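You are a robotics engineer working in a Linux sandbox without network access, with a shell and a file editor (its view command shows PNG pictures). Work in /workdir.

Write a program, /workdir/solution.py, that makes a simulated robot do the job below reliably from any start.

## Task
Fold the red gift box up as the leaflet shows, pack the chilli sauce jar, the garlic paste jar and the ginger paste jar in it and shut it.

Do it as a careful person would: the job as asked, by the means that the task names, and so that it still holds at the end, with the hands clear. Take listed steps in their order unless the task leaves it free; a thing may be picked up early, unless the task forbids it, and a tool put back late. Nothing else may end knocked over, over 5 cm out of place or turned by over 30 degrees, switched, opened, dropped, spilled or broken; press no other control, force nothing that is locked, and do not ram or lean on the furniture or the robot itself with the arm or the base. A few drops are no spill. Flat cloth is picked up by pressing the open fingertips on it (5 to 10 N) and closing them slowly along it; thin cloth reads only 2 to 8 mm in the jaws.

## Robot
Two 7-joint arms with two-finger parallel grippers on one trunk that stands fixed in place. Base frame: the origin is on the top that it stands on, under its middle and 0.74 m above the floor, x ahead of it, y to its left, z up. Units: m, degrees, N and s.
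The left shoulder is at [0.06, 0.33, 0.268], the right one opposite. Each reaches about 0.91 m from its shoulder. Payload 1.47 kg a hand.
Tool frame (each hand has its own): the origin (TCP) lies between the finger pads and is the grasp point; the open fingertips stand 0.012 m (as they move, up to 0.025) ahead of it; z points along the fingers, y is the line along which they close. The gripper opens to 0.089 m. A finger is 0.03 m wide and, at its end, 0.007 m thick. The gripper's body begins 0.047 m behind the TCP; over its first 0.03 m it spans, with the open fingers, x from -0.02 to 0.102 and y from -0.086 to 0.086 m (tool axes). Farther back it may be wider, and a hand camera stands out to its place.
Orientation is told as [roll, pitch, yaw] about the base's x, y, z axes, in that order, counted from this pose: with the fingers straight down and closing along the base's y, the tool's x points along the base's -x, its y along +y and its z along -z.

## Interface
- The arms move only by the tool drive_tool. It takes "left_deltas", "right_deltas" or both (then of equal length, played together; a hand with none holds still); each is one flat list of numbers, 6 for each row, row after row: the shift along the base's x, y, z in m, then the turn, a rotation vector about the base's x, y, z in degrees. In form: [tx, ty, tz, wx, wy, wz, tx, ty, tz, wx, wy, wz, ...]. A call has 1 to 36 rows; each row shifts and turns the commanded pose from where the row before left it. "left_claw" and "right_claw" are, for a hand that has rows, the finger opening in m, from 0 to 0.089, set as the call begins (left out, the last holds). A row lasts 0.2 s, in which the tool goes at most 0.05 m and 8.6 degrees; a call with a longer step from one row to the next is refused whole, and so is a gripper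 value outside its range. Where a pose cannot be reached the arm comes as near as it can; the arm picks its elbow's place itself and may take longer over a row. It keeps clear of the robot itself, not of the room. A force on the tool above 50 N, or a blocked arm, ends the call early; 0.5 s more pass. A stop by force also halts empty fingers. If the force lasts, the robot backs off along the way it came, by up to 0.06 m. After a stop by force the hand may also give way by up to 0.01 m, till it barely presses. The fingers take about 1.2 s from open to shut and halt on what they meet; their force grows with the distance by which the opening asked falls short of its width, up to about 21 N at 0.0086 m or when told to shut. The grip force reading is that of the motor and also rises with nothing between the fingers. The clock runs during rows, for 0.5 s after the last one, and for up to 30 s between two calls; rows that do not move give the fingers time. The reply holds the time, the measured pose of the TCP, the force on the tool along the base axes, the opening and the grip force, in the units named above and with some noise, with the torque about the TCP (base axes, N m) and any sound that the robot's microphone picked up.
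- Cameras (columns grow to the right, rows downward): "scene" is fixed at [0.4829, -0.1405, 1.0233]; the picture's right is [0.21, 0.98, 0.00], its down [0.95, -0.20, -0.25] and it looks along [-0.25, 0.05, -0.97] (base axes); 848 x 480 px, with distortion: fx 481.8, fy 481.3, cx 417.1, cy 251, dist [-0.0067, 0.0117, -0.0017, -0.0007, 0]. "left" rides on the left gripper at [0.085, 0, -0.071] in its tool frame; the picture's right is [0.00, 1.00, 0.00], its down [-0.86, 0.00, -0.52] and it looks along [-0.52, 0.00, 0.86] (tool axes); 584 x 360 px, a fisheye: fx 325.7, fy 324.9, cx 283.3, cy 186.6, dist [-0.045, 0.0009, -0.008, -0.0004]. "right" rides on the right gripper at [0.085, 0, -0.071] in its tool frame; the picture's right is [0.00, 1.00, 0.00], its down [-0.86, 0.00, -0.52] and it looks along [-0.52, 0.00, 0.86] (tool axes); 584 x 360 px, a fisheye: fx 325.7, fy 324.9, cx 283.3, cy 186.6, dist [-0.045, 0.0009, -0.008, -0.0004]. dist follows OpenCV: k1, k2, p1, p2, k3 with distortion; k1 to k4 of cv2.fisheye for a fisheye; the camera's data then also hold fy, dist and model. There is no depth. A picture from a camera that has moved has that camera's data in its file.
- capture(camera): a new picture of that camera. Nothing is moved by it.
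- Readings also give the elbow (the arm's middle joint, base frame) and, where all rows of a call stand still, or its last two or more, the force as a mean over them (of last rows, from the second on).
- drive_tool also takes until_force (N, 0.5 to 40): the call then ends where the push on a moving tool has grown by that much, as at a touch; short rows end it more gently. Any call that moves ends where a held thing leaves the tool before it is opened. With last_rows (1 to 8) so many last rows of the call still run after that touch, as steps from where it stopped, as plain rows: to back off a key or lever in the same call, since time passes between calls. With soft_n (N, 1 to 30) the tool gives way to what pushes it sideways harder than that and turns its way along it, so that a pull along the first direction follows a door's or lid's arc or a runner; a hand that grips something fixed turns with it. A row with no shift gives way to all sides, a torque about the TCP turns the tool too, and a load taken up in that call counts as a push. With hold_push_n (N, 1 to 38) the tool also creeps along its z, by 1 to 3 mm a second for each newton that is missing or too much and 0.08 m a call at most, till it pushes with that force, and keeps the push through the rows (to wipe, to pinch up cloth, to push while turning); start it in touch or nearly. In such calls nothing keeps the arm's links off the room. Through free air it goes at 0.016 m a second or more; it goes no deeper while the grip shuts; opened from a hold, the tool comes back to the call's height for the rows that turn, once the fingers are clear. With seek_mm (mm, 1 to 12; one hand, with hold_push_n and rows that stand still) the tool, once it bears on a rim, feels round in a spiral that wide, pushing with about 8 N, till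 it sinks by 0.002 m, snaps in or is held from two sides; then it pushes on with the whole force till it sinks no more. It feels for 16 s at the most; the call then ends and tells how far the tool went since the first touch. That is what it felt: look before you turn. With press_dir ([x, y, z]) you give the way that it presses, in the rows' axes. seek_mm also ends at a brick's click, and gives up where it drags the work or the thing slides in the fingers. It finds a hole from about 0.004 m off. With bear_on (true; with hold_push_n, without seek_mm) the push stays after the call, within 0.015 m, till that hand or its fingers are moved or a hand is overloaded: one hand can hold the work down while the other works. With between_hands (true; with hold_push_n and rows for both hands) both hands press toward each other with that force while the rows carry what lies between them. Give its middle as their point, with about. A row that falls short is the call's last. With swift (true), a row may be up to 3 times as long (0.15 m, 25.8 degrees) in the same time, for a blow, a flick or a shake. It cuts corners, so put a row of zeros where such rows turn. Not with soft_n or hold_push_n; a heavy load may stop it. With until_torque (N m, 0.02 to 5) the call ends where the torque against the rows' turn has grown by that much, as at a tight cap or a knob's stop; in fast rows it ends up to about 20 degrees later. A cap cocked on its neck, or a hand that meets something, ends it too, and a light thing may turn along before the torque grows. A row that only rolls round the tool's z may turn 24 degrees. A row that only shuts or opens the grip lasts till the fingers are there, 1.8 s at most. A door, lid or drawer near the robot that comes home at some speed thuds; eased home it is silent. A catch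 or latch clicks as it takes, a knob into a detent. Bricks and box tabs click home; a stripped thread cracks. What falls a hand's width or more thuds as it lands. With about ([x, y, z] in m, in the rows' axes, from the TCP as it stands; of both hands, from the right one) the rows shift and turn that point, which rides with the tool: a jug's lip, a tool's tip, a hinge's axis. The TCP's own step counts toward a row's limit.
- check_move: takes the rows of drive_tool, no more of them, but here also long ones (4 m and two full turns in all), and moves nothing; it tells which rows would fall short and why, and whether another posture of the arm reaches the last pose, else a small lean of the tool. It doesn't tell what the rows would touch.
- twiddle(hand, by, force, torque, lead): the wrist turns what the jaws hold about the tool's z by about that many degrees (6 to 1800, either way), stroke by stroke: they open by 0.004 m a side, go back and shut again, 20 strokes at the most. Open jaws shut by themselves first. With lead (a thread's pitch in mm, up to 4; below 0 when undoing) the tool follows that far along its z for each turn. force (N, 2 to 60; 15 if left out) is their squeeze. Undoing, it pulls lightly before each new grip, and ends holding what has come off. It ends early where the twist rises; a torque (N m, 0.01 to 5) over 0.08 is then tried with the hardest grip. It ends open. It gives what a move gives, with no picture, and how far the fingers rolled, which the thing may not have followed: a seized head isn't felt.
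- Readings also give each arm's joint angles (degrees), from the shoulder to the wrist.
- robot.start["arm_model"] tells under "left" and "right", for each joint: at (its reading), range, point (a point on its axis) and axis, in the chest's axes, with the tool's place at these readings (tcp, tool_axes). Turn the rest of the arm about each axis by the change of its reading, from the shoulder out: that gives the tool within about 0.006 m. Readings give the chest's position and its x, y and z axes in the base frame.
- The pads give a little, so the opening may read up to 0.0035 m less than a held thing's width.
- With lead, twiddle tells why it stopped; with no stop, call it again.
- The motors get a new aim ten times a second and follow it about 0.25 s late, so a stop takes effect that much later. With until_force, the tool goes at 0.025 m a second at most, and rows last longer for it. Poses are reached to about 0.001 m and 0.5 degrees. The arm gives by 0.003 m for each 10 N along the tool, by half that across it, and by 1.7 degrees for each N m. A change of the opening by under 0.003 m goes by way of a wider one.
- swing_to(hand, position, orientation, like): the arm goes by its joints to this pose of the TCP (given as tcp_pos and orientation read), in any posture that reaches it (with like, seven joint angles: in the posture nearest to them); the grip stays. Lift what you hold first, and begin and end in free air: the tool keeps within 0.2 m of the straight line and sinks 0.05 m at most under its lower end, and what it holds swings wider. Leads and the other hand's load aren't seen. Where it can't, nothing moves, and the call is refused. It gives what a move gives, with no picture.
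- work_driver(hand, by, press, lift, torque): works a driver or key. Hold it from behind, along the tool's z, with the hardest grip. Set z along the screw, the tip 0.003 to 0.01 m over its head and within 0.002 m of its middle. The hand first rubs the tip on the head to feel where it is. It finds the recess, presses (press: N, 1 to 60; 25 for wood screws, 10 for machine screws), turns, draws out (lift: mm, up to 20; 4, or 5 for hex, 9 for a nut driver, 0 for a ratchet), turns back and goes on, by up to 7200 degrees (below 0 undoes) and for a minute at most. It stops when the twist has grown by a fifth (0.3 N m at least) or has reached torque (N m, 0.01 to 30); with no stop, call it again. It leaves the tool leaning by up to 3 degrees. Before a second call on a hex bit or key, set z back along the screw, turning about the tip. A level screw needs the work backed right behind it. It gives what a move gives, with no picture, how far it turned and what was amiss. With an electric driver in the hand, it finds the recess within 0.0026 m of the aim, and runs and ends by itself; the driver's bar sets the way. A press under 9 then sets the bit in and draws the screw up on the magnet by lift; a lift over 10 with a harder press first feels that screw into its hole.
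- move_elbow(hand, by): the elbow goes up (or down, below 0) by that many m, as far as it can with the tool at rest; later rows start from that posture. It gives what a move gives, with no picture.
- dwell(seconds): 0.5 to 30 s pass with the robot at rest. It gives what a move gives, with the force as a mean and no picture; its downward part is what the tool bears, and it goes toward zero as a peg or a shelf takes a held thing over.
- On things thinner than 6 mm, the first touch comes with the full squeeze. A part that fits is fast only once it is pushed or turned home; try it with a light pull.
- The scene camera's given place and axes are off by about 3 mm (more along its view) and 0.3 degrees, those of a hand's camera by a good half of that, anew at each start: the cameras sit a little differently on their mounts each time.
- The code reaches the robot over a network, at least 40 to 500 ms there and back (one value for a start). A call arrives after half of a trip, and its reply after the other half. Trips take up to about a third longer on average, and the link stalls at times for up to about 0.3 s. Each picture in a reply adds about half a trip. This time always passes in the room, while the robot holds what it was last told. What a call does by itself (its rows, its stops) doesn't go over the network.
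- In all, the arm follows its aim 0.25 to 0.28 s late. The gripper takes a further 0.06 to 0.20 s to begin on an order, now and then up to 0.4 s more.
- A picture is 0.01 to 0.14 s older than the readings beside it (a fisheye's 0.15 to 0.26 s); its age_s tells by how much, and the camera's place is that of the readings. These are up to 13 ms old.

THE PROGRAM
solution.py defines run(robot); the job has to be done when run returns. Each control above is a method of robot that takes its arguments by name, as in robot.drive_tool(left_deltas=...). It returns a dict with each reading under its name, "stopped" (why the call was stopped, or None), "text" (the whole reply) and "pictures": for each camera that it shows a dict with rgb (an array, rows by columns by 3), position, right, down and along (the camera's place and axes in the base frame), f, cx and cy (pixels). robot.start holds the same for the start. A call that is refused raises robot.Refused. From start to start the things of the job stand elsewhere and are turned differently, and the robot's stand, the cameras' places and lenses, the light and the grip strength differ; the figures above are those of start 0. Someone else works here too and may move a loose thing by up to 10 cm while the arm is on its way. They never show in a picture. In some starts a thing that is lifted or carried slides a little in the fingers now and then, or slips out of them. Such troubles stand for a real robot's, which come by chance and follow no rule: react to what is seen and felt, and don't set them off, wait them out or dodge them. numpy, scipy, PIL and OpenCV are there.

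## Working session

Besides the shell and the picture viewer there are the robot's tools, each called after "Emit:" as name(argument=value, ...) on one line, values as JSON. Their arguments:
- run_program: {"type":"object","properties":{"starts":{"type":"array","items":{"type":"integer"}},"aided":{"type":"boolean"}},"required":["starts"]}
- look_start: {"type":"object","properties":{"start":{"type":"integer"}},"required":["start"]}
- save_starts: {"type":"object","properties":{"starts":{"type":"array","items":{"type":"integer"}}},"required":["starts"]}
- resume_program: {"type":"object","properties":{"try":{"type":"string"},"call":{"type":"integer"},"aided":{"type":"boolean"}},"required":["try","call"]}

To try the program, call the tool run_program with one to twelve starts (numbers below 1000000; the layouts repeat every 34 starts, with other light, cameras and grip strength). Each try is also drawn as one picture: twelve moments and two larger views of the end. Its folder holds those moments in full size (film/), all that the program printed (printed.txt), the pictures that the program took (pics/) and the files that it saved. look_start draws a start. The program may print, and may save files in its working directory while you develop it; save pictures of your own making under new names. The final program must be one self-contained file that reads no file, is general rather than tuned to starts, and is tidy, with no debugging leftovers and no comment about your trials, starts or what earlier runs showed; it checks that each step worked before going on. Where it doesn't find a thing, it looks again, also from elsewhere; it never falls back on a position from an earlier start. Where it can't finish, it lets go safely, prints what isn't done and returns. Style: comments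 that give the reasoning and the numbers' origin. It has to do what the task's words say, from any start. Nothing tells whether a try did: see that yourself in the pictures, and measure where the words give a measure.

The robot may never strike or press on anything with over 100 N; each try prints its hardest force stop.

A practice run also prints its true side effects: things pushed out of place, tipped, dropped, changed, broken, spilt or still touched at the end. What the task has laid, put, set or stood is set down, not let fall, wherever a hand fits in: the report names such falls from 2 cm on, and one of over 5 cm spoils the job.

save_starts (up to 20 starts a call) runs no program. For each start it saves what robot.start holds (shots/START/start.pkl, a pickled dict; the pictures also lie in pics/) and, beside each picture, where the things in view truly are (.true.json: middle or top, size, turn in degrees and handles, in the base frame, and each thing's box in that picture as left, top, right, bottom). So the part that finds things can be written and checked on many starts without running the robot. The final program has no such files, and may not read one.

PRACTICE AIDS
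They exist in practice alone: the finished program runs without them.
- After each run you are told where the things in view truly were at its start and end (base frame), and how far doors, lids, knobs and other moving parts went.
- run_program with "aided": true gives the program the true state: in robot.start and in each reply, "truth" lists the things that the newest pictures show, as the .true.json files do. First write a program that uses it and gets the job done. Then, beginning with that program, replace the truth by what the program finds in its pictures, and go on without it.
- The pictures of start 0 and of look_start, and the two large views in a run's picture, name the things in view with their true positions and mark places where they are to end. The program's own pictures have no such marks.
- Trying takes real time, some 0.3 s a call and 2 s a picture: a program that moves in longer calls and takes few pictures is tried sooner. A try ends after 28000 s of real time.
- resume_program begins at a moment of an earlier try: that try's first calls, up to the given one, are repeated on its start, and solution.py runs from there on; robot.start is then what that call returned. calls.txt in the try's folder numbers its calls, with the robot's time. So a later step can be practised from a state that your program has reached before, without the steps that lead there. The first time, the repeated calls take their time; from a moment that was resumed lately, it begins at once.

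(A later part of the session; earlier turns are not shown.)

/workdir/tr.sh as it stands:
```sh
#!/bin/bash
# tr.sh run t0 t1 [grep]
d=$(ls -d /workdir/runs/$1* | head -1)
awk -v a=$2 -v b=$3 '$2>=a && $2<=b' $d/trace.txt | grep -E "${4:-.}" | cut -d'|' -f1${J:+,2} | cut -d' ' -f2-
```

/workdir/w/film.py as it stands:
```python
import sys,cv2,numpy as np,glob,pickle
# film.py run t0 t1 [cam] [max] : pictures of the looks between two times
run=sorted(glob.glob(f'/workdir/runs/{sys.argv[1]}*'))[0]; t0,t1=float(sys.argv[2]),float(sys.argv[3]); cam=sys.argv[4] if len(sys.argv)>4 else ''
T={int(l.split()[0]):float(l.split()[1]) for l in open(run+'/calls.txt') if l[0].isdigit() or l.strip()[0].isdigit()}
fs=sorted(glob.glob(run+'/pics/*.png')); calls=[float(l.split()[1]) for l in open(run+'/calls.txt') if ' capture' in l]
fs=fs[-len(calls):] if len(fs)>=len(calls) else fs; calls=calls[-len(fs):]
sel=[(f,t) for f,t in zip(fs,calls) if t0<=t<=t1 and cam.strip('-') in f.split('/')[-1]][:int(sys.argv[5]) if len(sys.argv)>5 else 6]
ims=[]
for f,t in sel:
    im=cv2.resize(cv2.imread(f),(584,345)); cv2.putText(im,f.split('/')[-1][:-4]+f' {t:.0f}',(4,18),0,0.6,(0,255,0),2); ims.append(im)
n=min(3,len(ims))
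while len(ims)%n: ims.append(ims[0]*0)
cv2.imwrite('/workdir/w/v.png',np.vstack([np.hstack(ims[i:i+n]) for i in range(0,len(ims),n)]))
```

```bash
cd /workdir; python3 w/film.py 069_start48 120 150 - 6; cat runs/069_start48/log.txt; ./tr.sh 069_start83 215 243 | cut -c1-150; sed -n 134,215p src/e_folding.py
```

```text
[39s] survey: box 233,119,97  | est  ey0.48
jars [[305, 373], [9, -92], [-13, 450]] wall 769
215 raise_back_wall<<module> L*300,252,221 F1,-0,-0 w0.1 R 382,-4,128 F-0,0,-1 w3.0 ey288,-261  
218 raise_back_wall<<module> L 300,251,221 F-1,0,0 w0.1 R*418,-5,47 F-0,-1,3 w3.0 ey288,-236  
220 slide_box<raise_back_wall L 300,251,221 F-0,0,-1 w0.1 R*359,-4,50 F4,-1,10 w3.0 ey288,-247  
222 pin_side_flap<raise_back_wall L*254,250,84 F0,1,0 w0.1 R 358,-4,50 F3,-1,7 w3.0 ey304,-244  
223 pin<pin_side_flap L*254,251,39 F1,-0,-1 w0.1 R 358,-4,50 F2,-1,9 w3.0 ey302,-244  
225 pin<pin_side_flap L*254,250,28 F-1,0,3 w0.1 R 358,-4,50 F2,-1,9 w3.0 ey304,-246  
226 press<pin L*254,250,28 F-3,1,7 w0.1 R 358,-4,50 F2,-1,9 w3.0 ey303,-246  
227 press<pin L*254,250,28 F-4,1,11 w0.1 R 358,-4,50 F2,-1,9 w3.0 ey305,-244  
229 press<pin L*254,251,28 F-3,-1,10 w0.1 R 358,-4,50 F2,-1,9 w3.0 ey305,-244  
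230 press<pin L*254,251,28 F-4,3,16 w0.1 R 358,-4,50 F2,-1,8 w3.0 ey306,-244  
231 press<pin L*254,251,28 F-5,1,19 w0.1 R 358,-4,50 F2,-1,8 w3.0 ey306,-246  
232 press<pin L*254,251,28 F-5,0,22 w0.1 R 358,-4,50 F2,-1,8 w3.0 ey305,-246  
234 press<pin L*254,251,28 F-6,3,29 w0.1 R 358,-4,50 F2,-1,8 w3.0 ey305,-246  
235 press<pin L*254,251,28 F-2,0,22 w0.1 R 358,-4,49 F2,-1,8 w3.0 ey303,-246  
236 press<pin L*254,251,28 F-0,3,22 w0.1 R 358,-4,49 F2,-1,8 w3.0 ey303,-246  
238 press<pin L*254,251,28 F-1,-0,25 w0.1 R 358,-4,49 F2,-1,8 w3.0 ey303,-246  
240 raise_back_wall<<module> L 254,251,28 F-1,-0,25 w0.1 R*358,-4,49 F1,0,-1 w40.1 ey303,-246  
242 raise_back_wall<<module> L 252,254,28 F-0,-1,1 w0.1 R*381,-4,111 F-0,-0,1 w40.1 ey305,-257 stopped in row 3 (left hand): the force on the tool pas
243 get_clear<<module> L*252,254,30 F-0,-0,0 w0.1 R 381,-4,110 F0,0,0 w40.1 ey304,-257  
        return self.box.put(hinge + (25 + above) * vec(0, -cos(wall), sin(wall)),
                            self.box.lean(0, wall - 90, camera=0))

    def raise_back_wall(self):
        """The back wall's crease is broken the other way round: it is pinned and the floor lifted."""
        box, arms = self.box, self.arms
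        if box.folds["front"] < FRONT_UP:
            self.raise_front_wall()
            self.watch(["front"])
        # The right hand is the worker: behind the lid an elbow swings far out, and the left has no room.
        worker, helper = box.face(1)
        wall = 68  # between the sprung wall's angle and upright
        arms.go(helper, Stance(360, 275, 240, -60, 0).pose, jaws=0)
        self.take_hold(worker, [self.front_wall_grip(wall, above=90), self.front_wall_grip(wall, above=55)],
                       self.front_wall_grip(wall), "front wall", 3)
        self.slide_box(worker, (BACK_WALL_X, 40), 90)
        pinning = box.lean(0, 17, camera=180)
        arms.go(helper, box.put((20, 106, 60), pinning))
        self.pin(helper, 20, 106, pinning, (0, 0, 18), held=True)
        arms.go(worker, *[self.front_wall_grip(wall, floor) for floor in between(0, 88, 15)], step=12, hold=2)
        arms.go(worker, *[self.front_wall_grip(wall, floor) for floor in between(88, 46, 7)], step=12, hold=2)
        self.unpin(helper, 40)
        arms.go(helper, Pose(vec(300, 250, 220), box.lean(0, 0)))
        box.folds["back"] = 46
        arms.go(worker, *[self.front_wall_grip(wall, floor) for floor in between(46, 0, 6)], step=12)
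        self.slide_box(worker, (OVERFOLD_X, 40), 90)
        # The leaning lid nearly tips the blank over backwards, so it is pinned before it is let go.
        self.pin_side_flap(helper, held=True)
        arms.go(worker, jaws=40, hold=3)
        arms.go(worker, self.front_wall_grip(wall, above=70))
        self.push_back_wall_over(worker)
        self.unpin(helper, 110)

    def pin_side_flap(self, hand, held=False):
        axes = self.box.lean(5, -5)
        self.arms.go(hand, self.box.put((208, 30, 60), axes), jaws=0)
        self.pin(hand, 208, 30, axes, (0, 0, 25), held=held)

    def overfold_back_wall(self):
        worker, helper = self.box.face(1)
        self.pin_side_flap(helper)
        self.push_back_wall_over(worker)
        self.unpin(helper, 110)

    def push_back_wall_over(self, hand):
        """Push on the lid's wing while the wall is steep, then slide down onto the wall itself."""
        box, arms, axes = self.box, self.arms, self.box.lean(-4, 0)

        def behind_wing(angle, by=(0, 0, 0)):
            """The wing's own crease is half as strong as the wall's, so the finger works near it as soon
            as the arm has room to lean the hand out past the tuck flap."""
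            stages = [55, 85, 115, 140]
            u, lean = np.interp(angle, stages, [-132, -107, -101, -110]), np.interp(angle, stages, [4, 25, 24, 4])
            # While the wing leans back, the finger's side bears on its upper edge.
            place = (on_wall(1, angle, u, 141) if angle > 90 else
                     on_wall(1, angle, u, 156) - UP * np.interp(angle, [35, 50, 90], [22, 18, 15]))
            return box.put(place + by, box.lean(-lean, 0), NEAR_EDGE)

        def on_back(angle, gap):
            return box.put(on_wall(1, angle, -40, 54, gap), box.lean(0, 5, camera=0))

        arms.go(hand, box.put((-150, -40, 200), axes), box.put((-215, 60, 200), axes),
                box.put((-190, 170, 190), axes), jaws=0)
        arms.go(hand, behind_wing(35, by=(0, 12, 67)), behind_wing(35, by=(0, 12, 0)), step=15)
        arms.go(hand, *map(behind_wing, np.linspace(35, 140, 22)), step=15, hold=2)
        way_in = [box.put(on_wall(1, 139, -80, 125, 6), box.lean(0, 0, camera=-45)),
                  box.put(on_wall(1, 138, -50, 90, 4), box.lean(0, 5, camera=0))]
        arms.go(hand, *way_in, on_back(137, 3), step=10, hold=2)
        self.crush(hand, lambda angle: on_back(angle, 2), TIP, 30)
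        # The finger goes back with the wall, which would otherwise flick the blank about.
        arms.go(hand, on_back(150, 3), *reversed(way_in), behind_wing(138, by=(0, 2, 2)), step=10)
        arms.go(hand, *map(behind_wing, np.linspace(130, 70, 7)),
                box.put(on_wall(1, 70, -185, 141), axes, NEAR_EDGE), box.put((-190, -100, 170), axes), step=15)
        box.folds.update({"back": 80, "back ear-": -10, "back ear+": -10})

    def crush(self, hand, pose_at, part, height):
        """Past 134 degrees a wall's ears bear on the side flaps. Push on to 150, told by the
        fingertip's height: the wall then stays at about 80, and the ears are not bent far back."""
        angle = 146
        for _ in range(8):
            self.arms.go(hand, pose_at(angle), step=3, hold=2)
            too_high = self.box.place_of(self.arms.pose(hand), part)[2] - height
```

View /workdir/w/v.png

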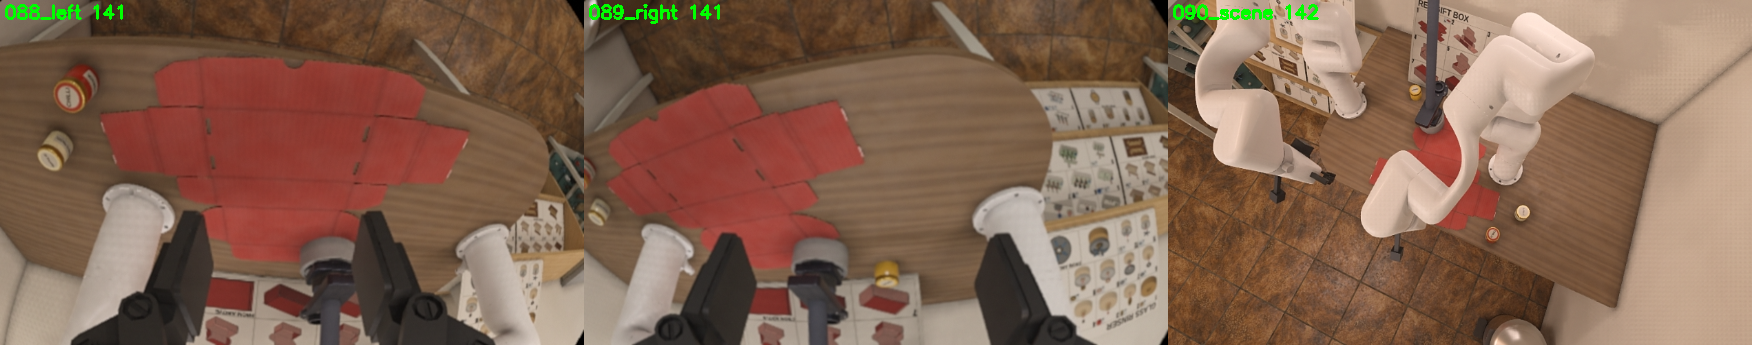

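```bash
cd /workdir && wc -l src/*.py && ls runs | tail -5
```

```text
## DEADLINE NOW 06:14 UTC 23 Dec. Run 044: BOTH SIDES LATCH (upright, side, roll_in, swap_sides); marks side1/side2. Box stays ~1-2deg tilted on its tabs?
LID PLAN: jars first (row u=-50,0,50 v=-10, jaws along v, vertical hand; awkward jars parked+regrasped at very start). Then holder pinches side (lean fwd), other hand overfolds wing to 130 (cam should draw wings in), swap, wing 2, grip flap from top + rotate to ~110; fork (open jaws on lid back + flap) rotates lid to 65; other hand presses shut.
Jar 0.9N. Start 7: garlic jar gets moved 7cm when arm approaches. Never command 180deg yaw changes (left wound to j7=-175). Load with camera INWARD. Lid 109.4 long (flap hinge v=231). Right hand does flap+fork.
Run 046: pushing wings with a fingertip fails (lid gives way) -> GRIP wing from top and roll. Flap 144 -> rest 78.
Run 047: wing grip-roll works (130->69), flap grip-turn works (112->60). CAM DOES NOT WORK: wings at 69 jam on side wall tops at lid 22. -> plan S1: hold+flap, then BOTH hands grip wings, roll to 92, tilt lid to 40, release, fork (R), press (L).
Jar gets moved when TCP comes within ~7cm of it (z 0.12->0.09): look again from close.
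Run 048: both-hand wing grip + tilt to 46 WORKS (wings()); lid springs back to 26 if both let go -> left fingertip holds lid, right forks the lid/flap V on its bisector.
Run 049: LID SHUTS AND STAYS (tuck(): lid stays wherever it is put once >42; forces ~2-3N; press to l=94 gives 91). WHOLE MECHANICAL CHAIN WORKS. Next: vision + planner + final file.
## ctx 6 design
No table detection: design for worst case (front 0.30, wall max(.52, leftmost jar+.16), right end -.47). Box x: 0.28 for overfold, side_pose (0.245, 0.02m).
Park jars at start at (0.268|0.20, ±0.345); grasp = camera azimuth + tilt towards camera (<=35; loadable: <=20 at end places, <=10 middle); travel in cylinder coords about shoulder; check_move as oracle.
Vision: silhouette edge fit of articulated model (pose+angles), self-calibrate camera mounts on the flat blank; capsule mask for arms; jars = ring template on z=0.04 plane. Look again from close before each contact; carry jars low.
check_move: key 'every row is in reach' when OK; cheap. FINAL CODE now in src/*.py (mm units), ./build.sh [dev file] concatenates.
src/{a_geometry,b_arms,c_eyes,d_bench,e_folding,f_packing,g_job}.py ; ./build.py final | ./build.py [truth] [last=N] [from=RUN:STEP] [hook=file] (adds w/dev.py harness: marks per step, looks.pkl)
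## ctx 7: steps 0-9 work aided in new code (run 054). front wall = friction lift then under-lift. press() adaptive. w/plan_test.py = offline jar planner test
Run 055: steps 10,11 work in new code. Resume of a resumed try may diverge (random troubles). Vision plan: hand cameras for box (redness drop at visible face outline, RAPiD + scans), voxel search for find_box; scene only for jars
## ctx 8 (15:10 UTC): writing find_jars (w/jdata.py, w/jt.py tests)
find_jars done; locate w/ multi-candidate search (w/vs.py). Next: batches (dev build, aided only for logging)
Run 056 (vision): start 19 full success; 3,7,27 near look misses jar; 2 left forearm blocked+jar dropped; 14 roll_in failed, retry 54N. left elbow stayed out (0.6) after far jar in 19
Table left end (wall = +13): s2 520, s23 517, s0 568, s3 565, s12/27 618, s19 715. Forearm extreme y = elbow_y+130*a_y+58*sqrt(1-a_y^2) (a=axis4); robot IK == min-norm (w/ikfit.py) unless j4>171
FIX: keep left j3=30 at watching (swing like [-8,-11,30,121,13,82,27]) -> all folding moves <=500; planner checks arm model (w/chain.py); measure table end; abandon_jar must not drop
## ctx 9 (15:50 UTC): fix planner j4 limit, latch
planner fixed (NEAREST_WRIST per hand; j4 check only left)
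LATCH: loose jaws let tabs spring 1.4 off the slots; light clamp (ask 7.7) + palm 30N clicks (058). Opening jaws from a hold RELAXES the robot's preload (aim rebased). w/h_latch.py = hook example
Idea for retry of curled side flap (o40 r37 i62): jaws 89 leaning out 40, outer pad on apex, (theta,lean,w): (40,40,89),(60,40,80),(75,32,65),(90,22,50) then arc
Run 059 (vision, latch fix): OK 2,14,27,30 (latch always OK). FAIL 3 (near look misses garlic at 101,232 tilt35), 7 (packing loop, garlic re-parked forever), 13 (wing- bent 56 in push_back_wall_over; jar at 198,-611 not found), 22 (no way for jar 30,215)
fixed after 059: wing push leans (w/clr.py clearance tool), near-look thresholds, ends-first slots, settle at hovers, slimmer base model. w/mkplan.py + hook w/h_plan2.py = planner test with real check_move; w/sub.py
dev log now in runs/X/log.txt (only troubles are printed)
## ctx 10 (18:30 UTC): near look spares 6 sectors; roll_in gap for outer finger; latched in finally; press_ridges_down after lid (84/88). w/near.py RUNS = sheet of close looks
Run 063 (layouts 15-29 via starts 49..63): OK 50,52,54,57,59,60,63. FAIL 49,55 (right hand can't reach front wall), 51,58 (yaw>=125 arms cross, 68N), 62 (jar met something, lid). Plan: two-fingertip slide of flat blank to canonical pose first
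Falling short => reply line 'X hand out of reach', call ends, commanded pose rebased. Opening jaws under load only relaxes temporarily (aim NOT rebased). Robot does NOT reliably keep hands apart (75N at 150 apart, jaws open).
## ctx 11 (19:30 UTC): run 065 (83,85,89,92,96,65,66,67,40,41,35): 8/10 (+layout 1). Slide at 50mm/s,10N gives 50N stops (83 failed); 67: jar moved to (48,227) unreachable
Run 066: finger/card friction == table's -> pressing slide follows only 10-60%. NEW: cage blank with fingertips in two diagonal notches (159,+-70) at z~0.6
  243 src/a_geometry.py
  194 src/b_arms.py
  399 src/c_eyes.py
  125 src/d_bench.py
  560 src/e_folding.py
  275 src/f_packing.py
  158 src/g_job.py
 1954 total
069_start66
069_start83
069_start91
069_start92
069_start97
```

```bash
cd /workdir && cat src/f_packing.py
```

```text
# ------------------------------------------------------------------------------------------------
# The jars
# ------------------------------------------------------------------------------------------------

GRIP_HEIGHT = 34  # of the TCP: the pads take the jar's upper two thirds
HOVER = 82  # of the TCP for the last look: the fingertips are then just over the lid
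CARRYING_HEIGHTS = (46, 95, 130)  # the lowest leaves 12 under the jar, so that a slip does no harm
OPEN_JAWS = 70
ROW_V = -9  # here the open hand just clears the upright lid
ROW_END = 56  # u of the outer jars; the lid's wings will come down at 86
PACKING_TILTS = (0, 10, -10)  # with more, the hand's camera would meet the box's walls
ALL_TILTS = (0, 10, -10, 15, 20, -20, 28, 35)  # with more, it would meet the table
# From the shoulder. The elbow is at its end at 206; any nearer takes room beside the arm.
NEAREST_WRIST = {"left": 215, "right": 185}
# The arms' bases and their flanges, the post, its foot and its bracket: (x, y), radius, height.
ROBOT_COLUMNS = [(place, *size) for place in SHOULDER.values() for size in ((52, 350), (66, 14))]
ROBOT_COLUMNS += [(vec(-30, 0), 40, 900), (vec(-15, 0), 52, 130), (vec(30, 0), 30, 130)]
WORK_WIDTH = 330  # nearer to the middle than this, a jar is in the way of the blank or the hands
# Beside the work and in easy reach; x = 268 is the farthest at which a jar surely stands on the table.
SPARE_PLACES = ((268, 345), (200, 345), (255, 415), (268, 380), (205, 385), (195, 440), (268, 485), (215, 500))


def hand_points(width):
    """Points all over a hand with this opening, in tool axes."""
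    links = np.interp(width, [0, 89], [50, 86])
    blocks = [((-22, 22), (-52, 52), (-77, -47)), ((-37, 37), (-52, 52), (-160, -77)),
              ((-50, 50), (-50, 50), (-290, -160)), ((-55, -30), (-16, 16), (-120, -73)),
              ((75, 110), (-18, 18), (-98, -60)), ((-18, 18), (-links, links), (-55, -32))]
    blocks += [((-16, 16), (s * width / 2, s * (width / 2 + 13)), (-32, 22)) for s in (1, -1)]
    grids = [np.meshgrid(*[np.linspace(a, b, 2 + int(abs(b - a) / 22)) for a, b in block]) for block in blocks]
    return np.vstack([np.stack(grid, -1).reshape(-1, 3) for grid in grids])


OPEN_HAND, SHUT_HAND = hand_points(OPEN_JAWS), hand_points(0)


def gap_to_cylinder(points, centre, radius, height):
    return np.maximum(length(points[:, :2] - centre) - radius, points[:, 2] - height)


def gap_to_block(points, low, high):
    return np.maximum(low - points, points - high).max(axis=1)


class Packing(Bench):
    """Finds the jars, sets them out of the blank's way, and later puts them in the box."""

    def __init__(self, robot):
        super().__init__(robot)
        self.jars = []  # (x, y) of those outside the box
        self.packed = []  # (u, v) of those in it
        self.left_wall, self.right_end = 530.0, -440.0

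    def note_jars(self, places):
        """Sort what the cameras found; the table reaches at least as far as the jars stand."""
        put_in, self.jars, self.packed = self.packed, [], []
        for place in places:
            u, v, _ = self.box.axes.T @ (vec(*place, 0) - self.box.centre)
            if self.latched and abs(u) < 75 and abs(v) < 40:
                self.packed.append(vec(u * self.box.side, v))
            else:
                self.jars.append(place)
                self.right_end = min(self.right_end, place[1])
        # A jar that was put in and is not seen now may well be hidden; its slot is not free.
        unseen = [jar for jar in put_in if all(length(jar - other) > 30 for other in self.packed)]
        self.packed += unseen[:3 - len(places)]

    def find_jars(self, thoroughly=False):
        def enough(views):
            return not thoroughly and len(self.eyes.find_jars(views)) == 3

        self.watch()
        views = self.views if enough(self.views) else self.look_around([across, outward], enough)
        self.note_jars(self.eyes.find_jars(views))

    # --- planning --------------------------------------------------------------------------------

    def clearance(self, stances, jars, carrying=False, shape=OPEN_HAND):
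        """The least gap between the hand and what stands about. The leaflet leans against
        the wall behind the robot."""
        points = [pose.place + shape @ pose.axes.T for pose in (s.pose for s in stances)]
        if carrying:
            points += [vec(s.x, s.y, s.z - GRIP_HEIGHT) + [JAR_RADIUS * heading(a) for a in range(0, 360, 45)]
                       for s in stances]
        points = np.vstack(points)
        behind = np.where(abs(points[:, 1]) < 380, np.minimum(80 + points[:, 2] / 3, 150), 150)
        gaps = [self.left_wall - 8 - points[:, 1], points[:, 0] + behind]
        gaps += [gap_to_cylinder(points, centre, radius, height) for centre, radius, height in ROBOT_COLUMNS]
        gaps += [gap_to_cylinder(points, jar, JAR_RADIUS, JAR_HEIGHT) for jar in jars]
        if self.latched:
            local = (points - self.box.centre) @ self.box.axes
            gaps += [gap_to_block(local, vec(-100, -62, 0), vec(100, 62, 69)),
                     gap_to_block(local, vec(-145, 58, 0), vec(145, 88, 240))]
        return min(gap.min() for gap in gaps)

    def grips(self, hand, place, jars, tilts):
        """Stances on a jar at this place, the easiest first."""
        rated = []
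        for tilt in tilts:
            for azimuth in range(0, 360, 15):
                stance = Stance(*place, GRIP_HEIGHT, azimuth, tilt)
                radius, _, _, twist, _ = stance.polar(hand)
                if not NEAREST_WRIST[hand] < radius < 620 or abs(twist) > 160:  # the last joint ends at 175
                    continue
                gap = self.clearance([stance], jars)
                if gap > 5:
                    rated.append((abs(tilt) / 10 + (twist / 70) ** 2 + max(0, 235 - radius) / 15
                                  + max(0, 30 - gap) / 8, stance))
        return [stance for _, stance in sorted(rated)]

    def free_way(self, hand, first, last, jars, heights, carrying=False):
        """From one stance to another at the lowest of these heights that is free, or None."""
        for z in heights:
            way = [first.at(max(z, first.z))]
            way += orbit(hand, way[0], last.at(max(z, last.z))) + [last]
            fine = [Stance(*s) for a, b in zip(way, way[1:-1])
                    for s in between(a._replace(azimuth=b.azimuth + wrap(a.azimuth - b.azimuth)), b, 3)]
            if self.clearance(fine, jars, carrying) > 3:
                return way
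        return None

    def plan(self, jar, tilts, ways_on):
        """The hand, its way to the jar and its way on with it. ways_on(hand, grip, other jars)
        yields the latter to choose from."""
        def can_follow(way):
            return self.arms.can_follow(hand, [stance.pose for stance in way], self.left_wall)

        others = [other for other in self.jars if other is not jar]
        for hand in sorted(SIGN, key=lambda hand: -SIGN[hand] * jar[1]):
            for grip in self.grips(hand, jar, others, tilts)[:30]:
                way_to = self.free_way(hand, aside(hand), grip.at(HOVER), self.jars, (130, 200, 275))
                if not way_to or not can_follow(way_to + [grip]):
                    continue
                for way_on in ways_on(hand, grip, others):
                    if way_on and can_follow(way_to + [grip] + way_on + [way_on[-1].at(135)]):
                        return hand, way_to, way_on
        return None

    def in_the_way(self, place):
        """Whether the blank would sweep over this place on its way to the middle, or be worked there."""
        box = self.box
        if self.latched:
            return False
        outline = np.vstack([edge_points(panel.outline, 20)[0] for panel in PANELS.values()])
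        for stage in box.stages_to(*LIFTING_PLACE, 10) + Box(*LIFTING_PLACE).stages_to((BACK_WALL_X, 40), 90, 4):
            if length(stage.centre[:2] + outline @ stage.axes[:2, :2].T - place).min() < JAR_RADIUS + 14:
                return True
        return abs(place[1]) < WORK_WIDTH

    def ways_to_a_spare_place(self, hand, grip, others):
        for x, y in SPARE_PLACES:
            place = vec(x, y * SIGN[hand])
            if (place[1] < self.right_end or self.in_the_way(place)
                    or any(length(place - other) < 66 for other in others)
                    or not self.grips(hand, place, others, PACKING_TILTS)):
                continue
            for last in self.grips(hand, place, others, [grip.tilt])[:2]:
                yield self.free_way(hand, grip, last, others, CARRYING_HEIGHTS, carrying=True)

    def ways_into_the_box(self, hand, grip, others):
        """Low along the table, up beside the box and in over its side wall; the camera points inward."""
        box, sign = self.box, SIGN[hand]
        box.face(1)

        def stance(u, v, z):
            return Stance(*box.point((u, v, z)), box.yaw + 90 + 90 * sign, grip.tilt)

        beside = stance(190 * sign, -40, GRIP_HEIGHT + 12)
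        way = self.free_way(hand, grip, beside, others, CARRYING_HEIGHTS, carrying=True)
        for u in self.free_slots(sign) if way else ():
            yield way[:-1] + [beside.at(118), stance(u, ROW_V - 12, 118), stance(u, ROW_V, 85),
                              stance(u, ROW_V, GRIP_HEIGHT + 3)]

    def free_slots(self, sign):
        """The row's ends are filled first; the last jar goes where it has the most room."""
        def room(u):
            return min((length(vec(u, ROW_V) - other) for other in self.packed), default=np.inf)

        slots = [sign * ROW_END, -sign * ROW_END] if len(self.packed) < 2 else [max(range(-60, 61), key=room)]
        return [u for u in slots if room(u) > 2 * JAR_RADIUS + 1]

    # --- doing -----------------------------------------------------------------------------------

    def move_jar(self, jar, tilts, ways_on):
        """Returns False if there is no way to do it."""
        arms = self.arms
        for hand in SIGN:
            arms.go(hand, aside(hand).pose)
        plan = self.plan(jar, tilts, ways_on)
        if not plan:
            return False
        hand, way_to, way_on = plan
        arms.go(hand, *[s.pose for s in way_to], jaws=OPEN_JAWS, hold=2)
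        arms.settle([hand], 1.5)
        try:
            grip = self.take_jar(hand, way_to[-1])
        except Trouble:
            arms.go(hand, way_to[-1].pose, jaws=OPEN_JAWS, hold=3)
            arms.go(hand, *[s.pose for s in reversed(way_to)])
            raise
        try:
            arms.go(hand, *[s.pose for s in way_on[:-1]], step=25, hold=2, carrying=True)
            arms.settle([hand], 1.5)
            self.set_jar_down(hand, way_on[-1])
        except Trouble:
            self.abandon_jar(hand, [grip] + way_on[:-1])
            raise
        u, v, _ = self.box.place_of(arms.pose(hand), TCP)
        if ways_on == self.ways_into_the_box:
            self.packed.append(vec(u, v))
        self.leave_jar(hand, way_on[-1])
        return True

    def take_jar(self, hand, hover):
        """Look once more from just above, as the jar may have been moved meanwhile."""
        places = self.eyes.find_jars(self.eyes.look([hand]), near=vec(hover.x, hover.y))
        if not places or length(places[0] - (hover.x, hover.y)) > 14:
            raise Trouble("the jar is no longer where it was")
        grip = Stance(*places[0], GRIP_HEIGHT, hover.azimuth, hover.tilt)
        if not self.arms.go(hand, grip.at(HOVER - 8).pose, grip.pose, step=5, touch=6):
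            raise Trouble("a finger landed on the jar")
        self.arms.pinch(hand, 2 * JAR_RADIUS - 4, 2 * JAR_RADIUS + 3, "jar")
        return grip

    def set_jar_down(self, hand, stance):
        """Go down till the jar stands; it may have slid down in the fingers."""
        arms = self.arms
        if arms.width(hand) < 2 * JAR_RADIUS - 6:
            raise Trouble("the jar has slipped out")
        if arms.go(hand, stance.at(stance.z + 5).pose, step=5, touch=4, carrying=True):
            arms.go(hand, stance.at(stance.z - 1.5).pose, step=1.5, touch=2.5, carrying=True)
        if arms.pose(hand).place[2] > stance.z + 26:
            raise Trouble("the jar has met something on its way down")

    def leave_jar(self, hand, stance):
        arms = self.arms
        arms.go(hand, jaws=56, hold=4)
        arms.go(hand, stance.at(135).pose, step=20)
        way = self.free_way(hand, stance.at(135), watching(hand), [], (135, 200, 275))
        arms.go(hand, *[s.pose for s in way or [stance._replace(x=stance.x + 50, z=170), watching(hand)]])

    def abandon_jar(self, hand, way):
        """If the jar is still held, go back the way the hand came and stand it where it was."""
        arms = self.arms
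        nearest = int(np.argmin([length(s.pose.place - arms.pose(hand).place) for s in way]))
        if arms.width(hand) < 2 * JAR_RADIUS - 6:
            arms.go(hand, arms.aim[hand].shifted(UP * max(0, 135 - arms.aim[hand].place[2])), step=20)
            self.leave_jar(hand, way[nearest])
            return
        arms.go(hand, *[s.pose for s in way[max(nearest - 1, 0):0:-1]], step=25)
        self.set_jar_down(hand, way[0])
        self.leave_jar(hand, way[0])

    def awkward_jars(self):
        """Those in the way, and those that an upright hand cannot take; the outermost first."""
        def awkward(jar):
            others = [other for other in self.jars if other is not jar]
            hand = "left" if jar[1] > 0 else "right"
            return self.in_the_way(jar) or not self.grips(hand, jar, others, PACKING_TILTS)

        return sorted(filter(awkward, self.jars), key=lambda jar: -jar[0])

    def set_a_jar_aside(self):
        if not any(self.move_jar(jar, ALL_TILTS, self.ways_to_a_spare_place) for jar in self.awkward_jars()):
            raise Unfinished("no way was found to set a jar aside")

    def pack_a_jar(self):
        jars = sorted(self.jars, key=lambda jar: -jar[0])
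        for tilts, ways_on in ((PACKING_TILTS, self.ways_into_the_box), (ALL_TILTS, self.ways_to_a_spare_place)):
            for jar in jars:
                if self.move_jar(jar, tilts, ways_on):
                    return
        raise Trouble("no way was found to pack a jar")
```

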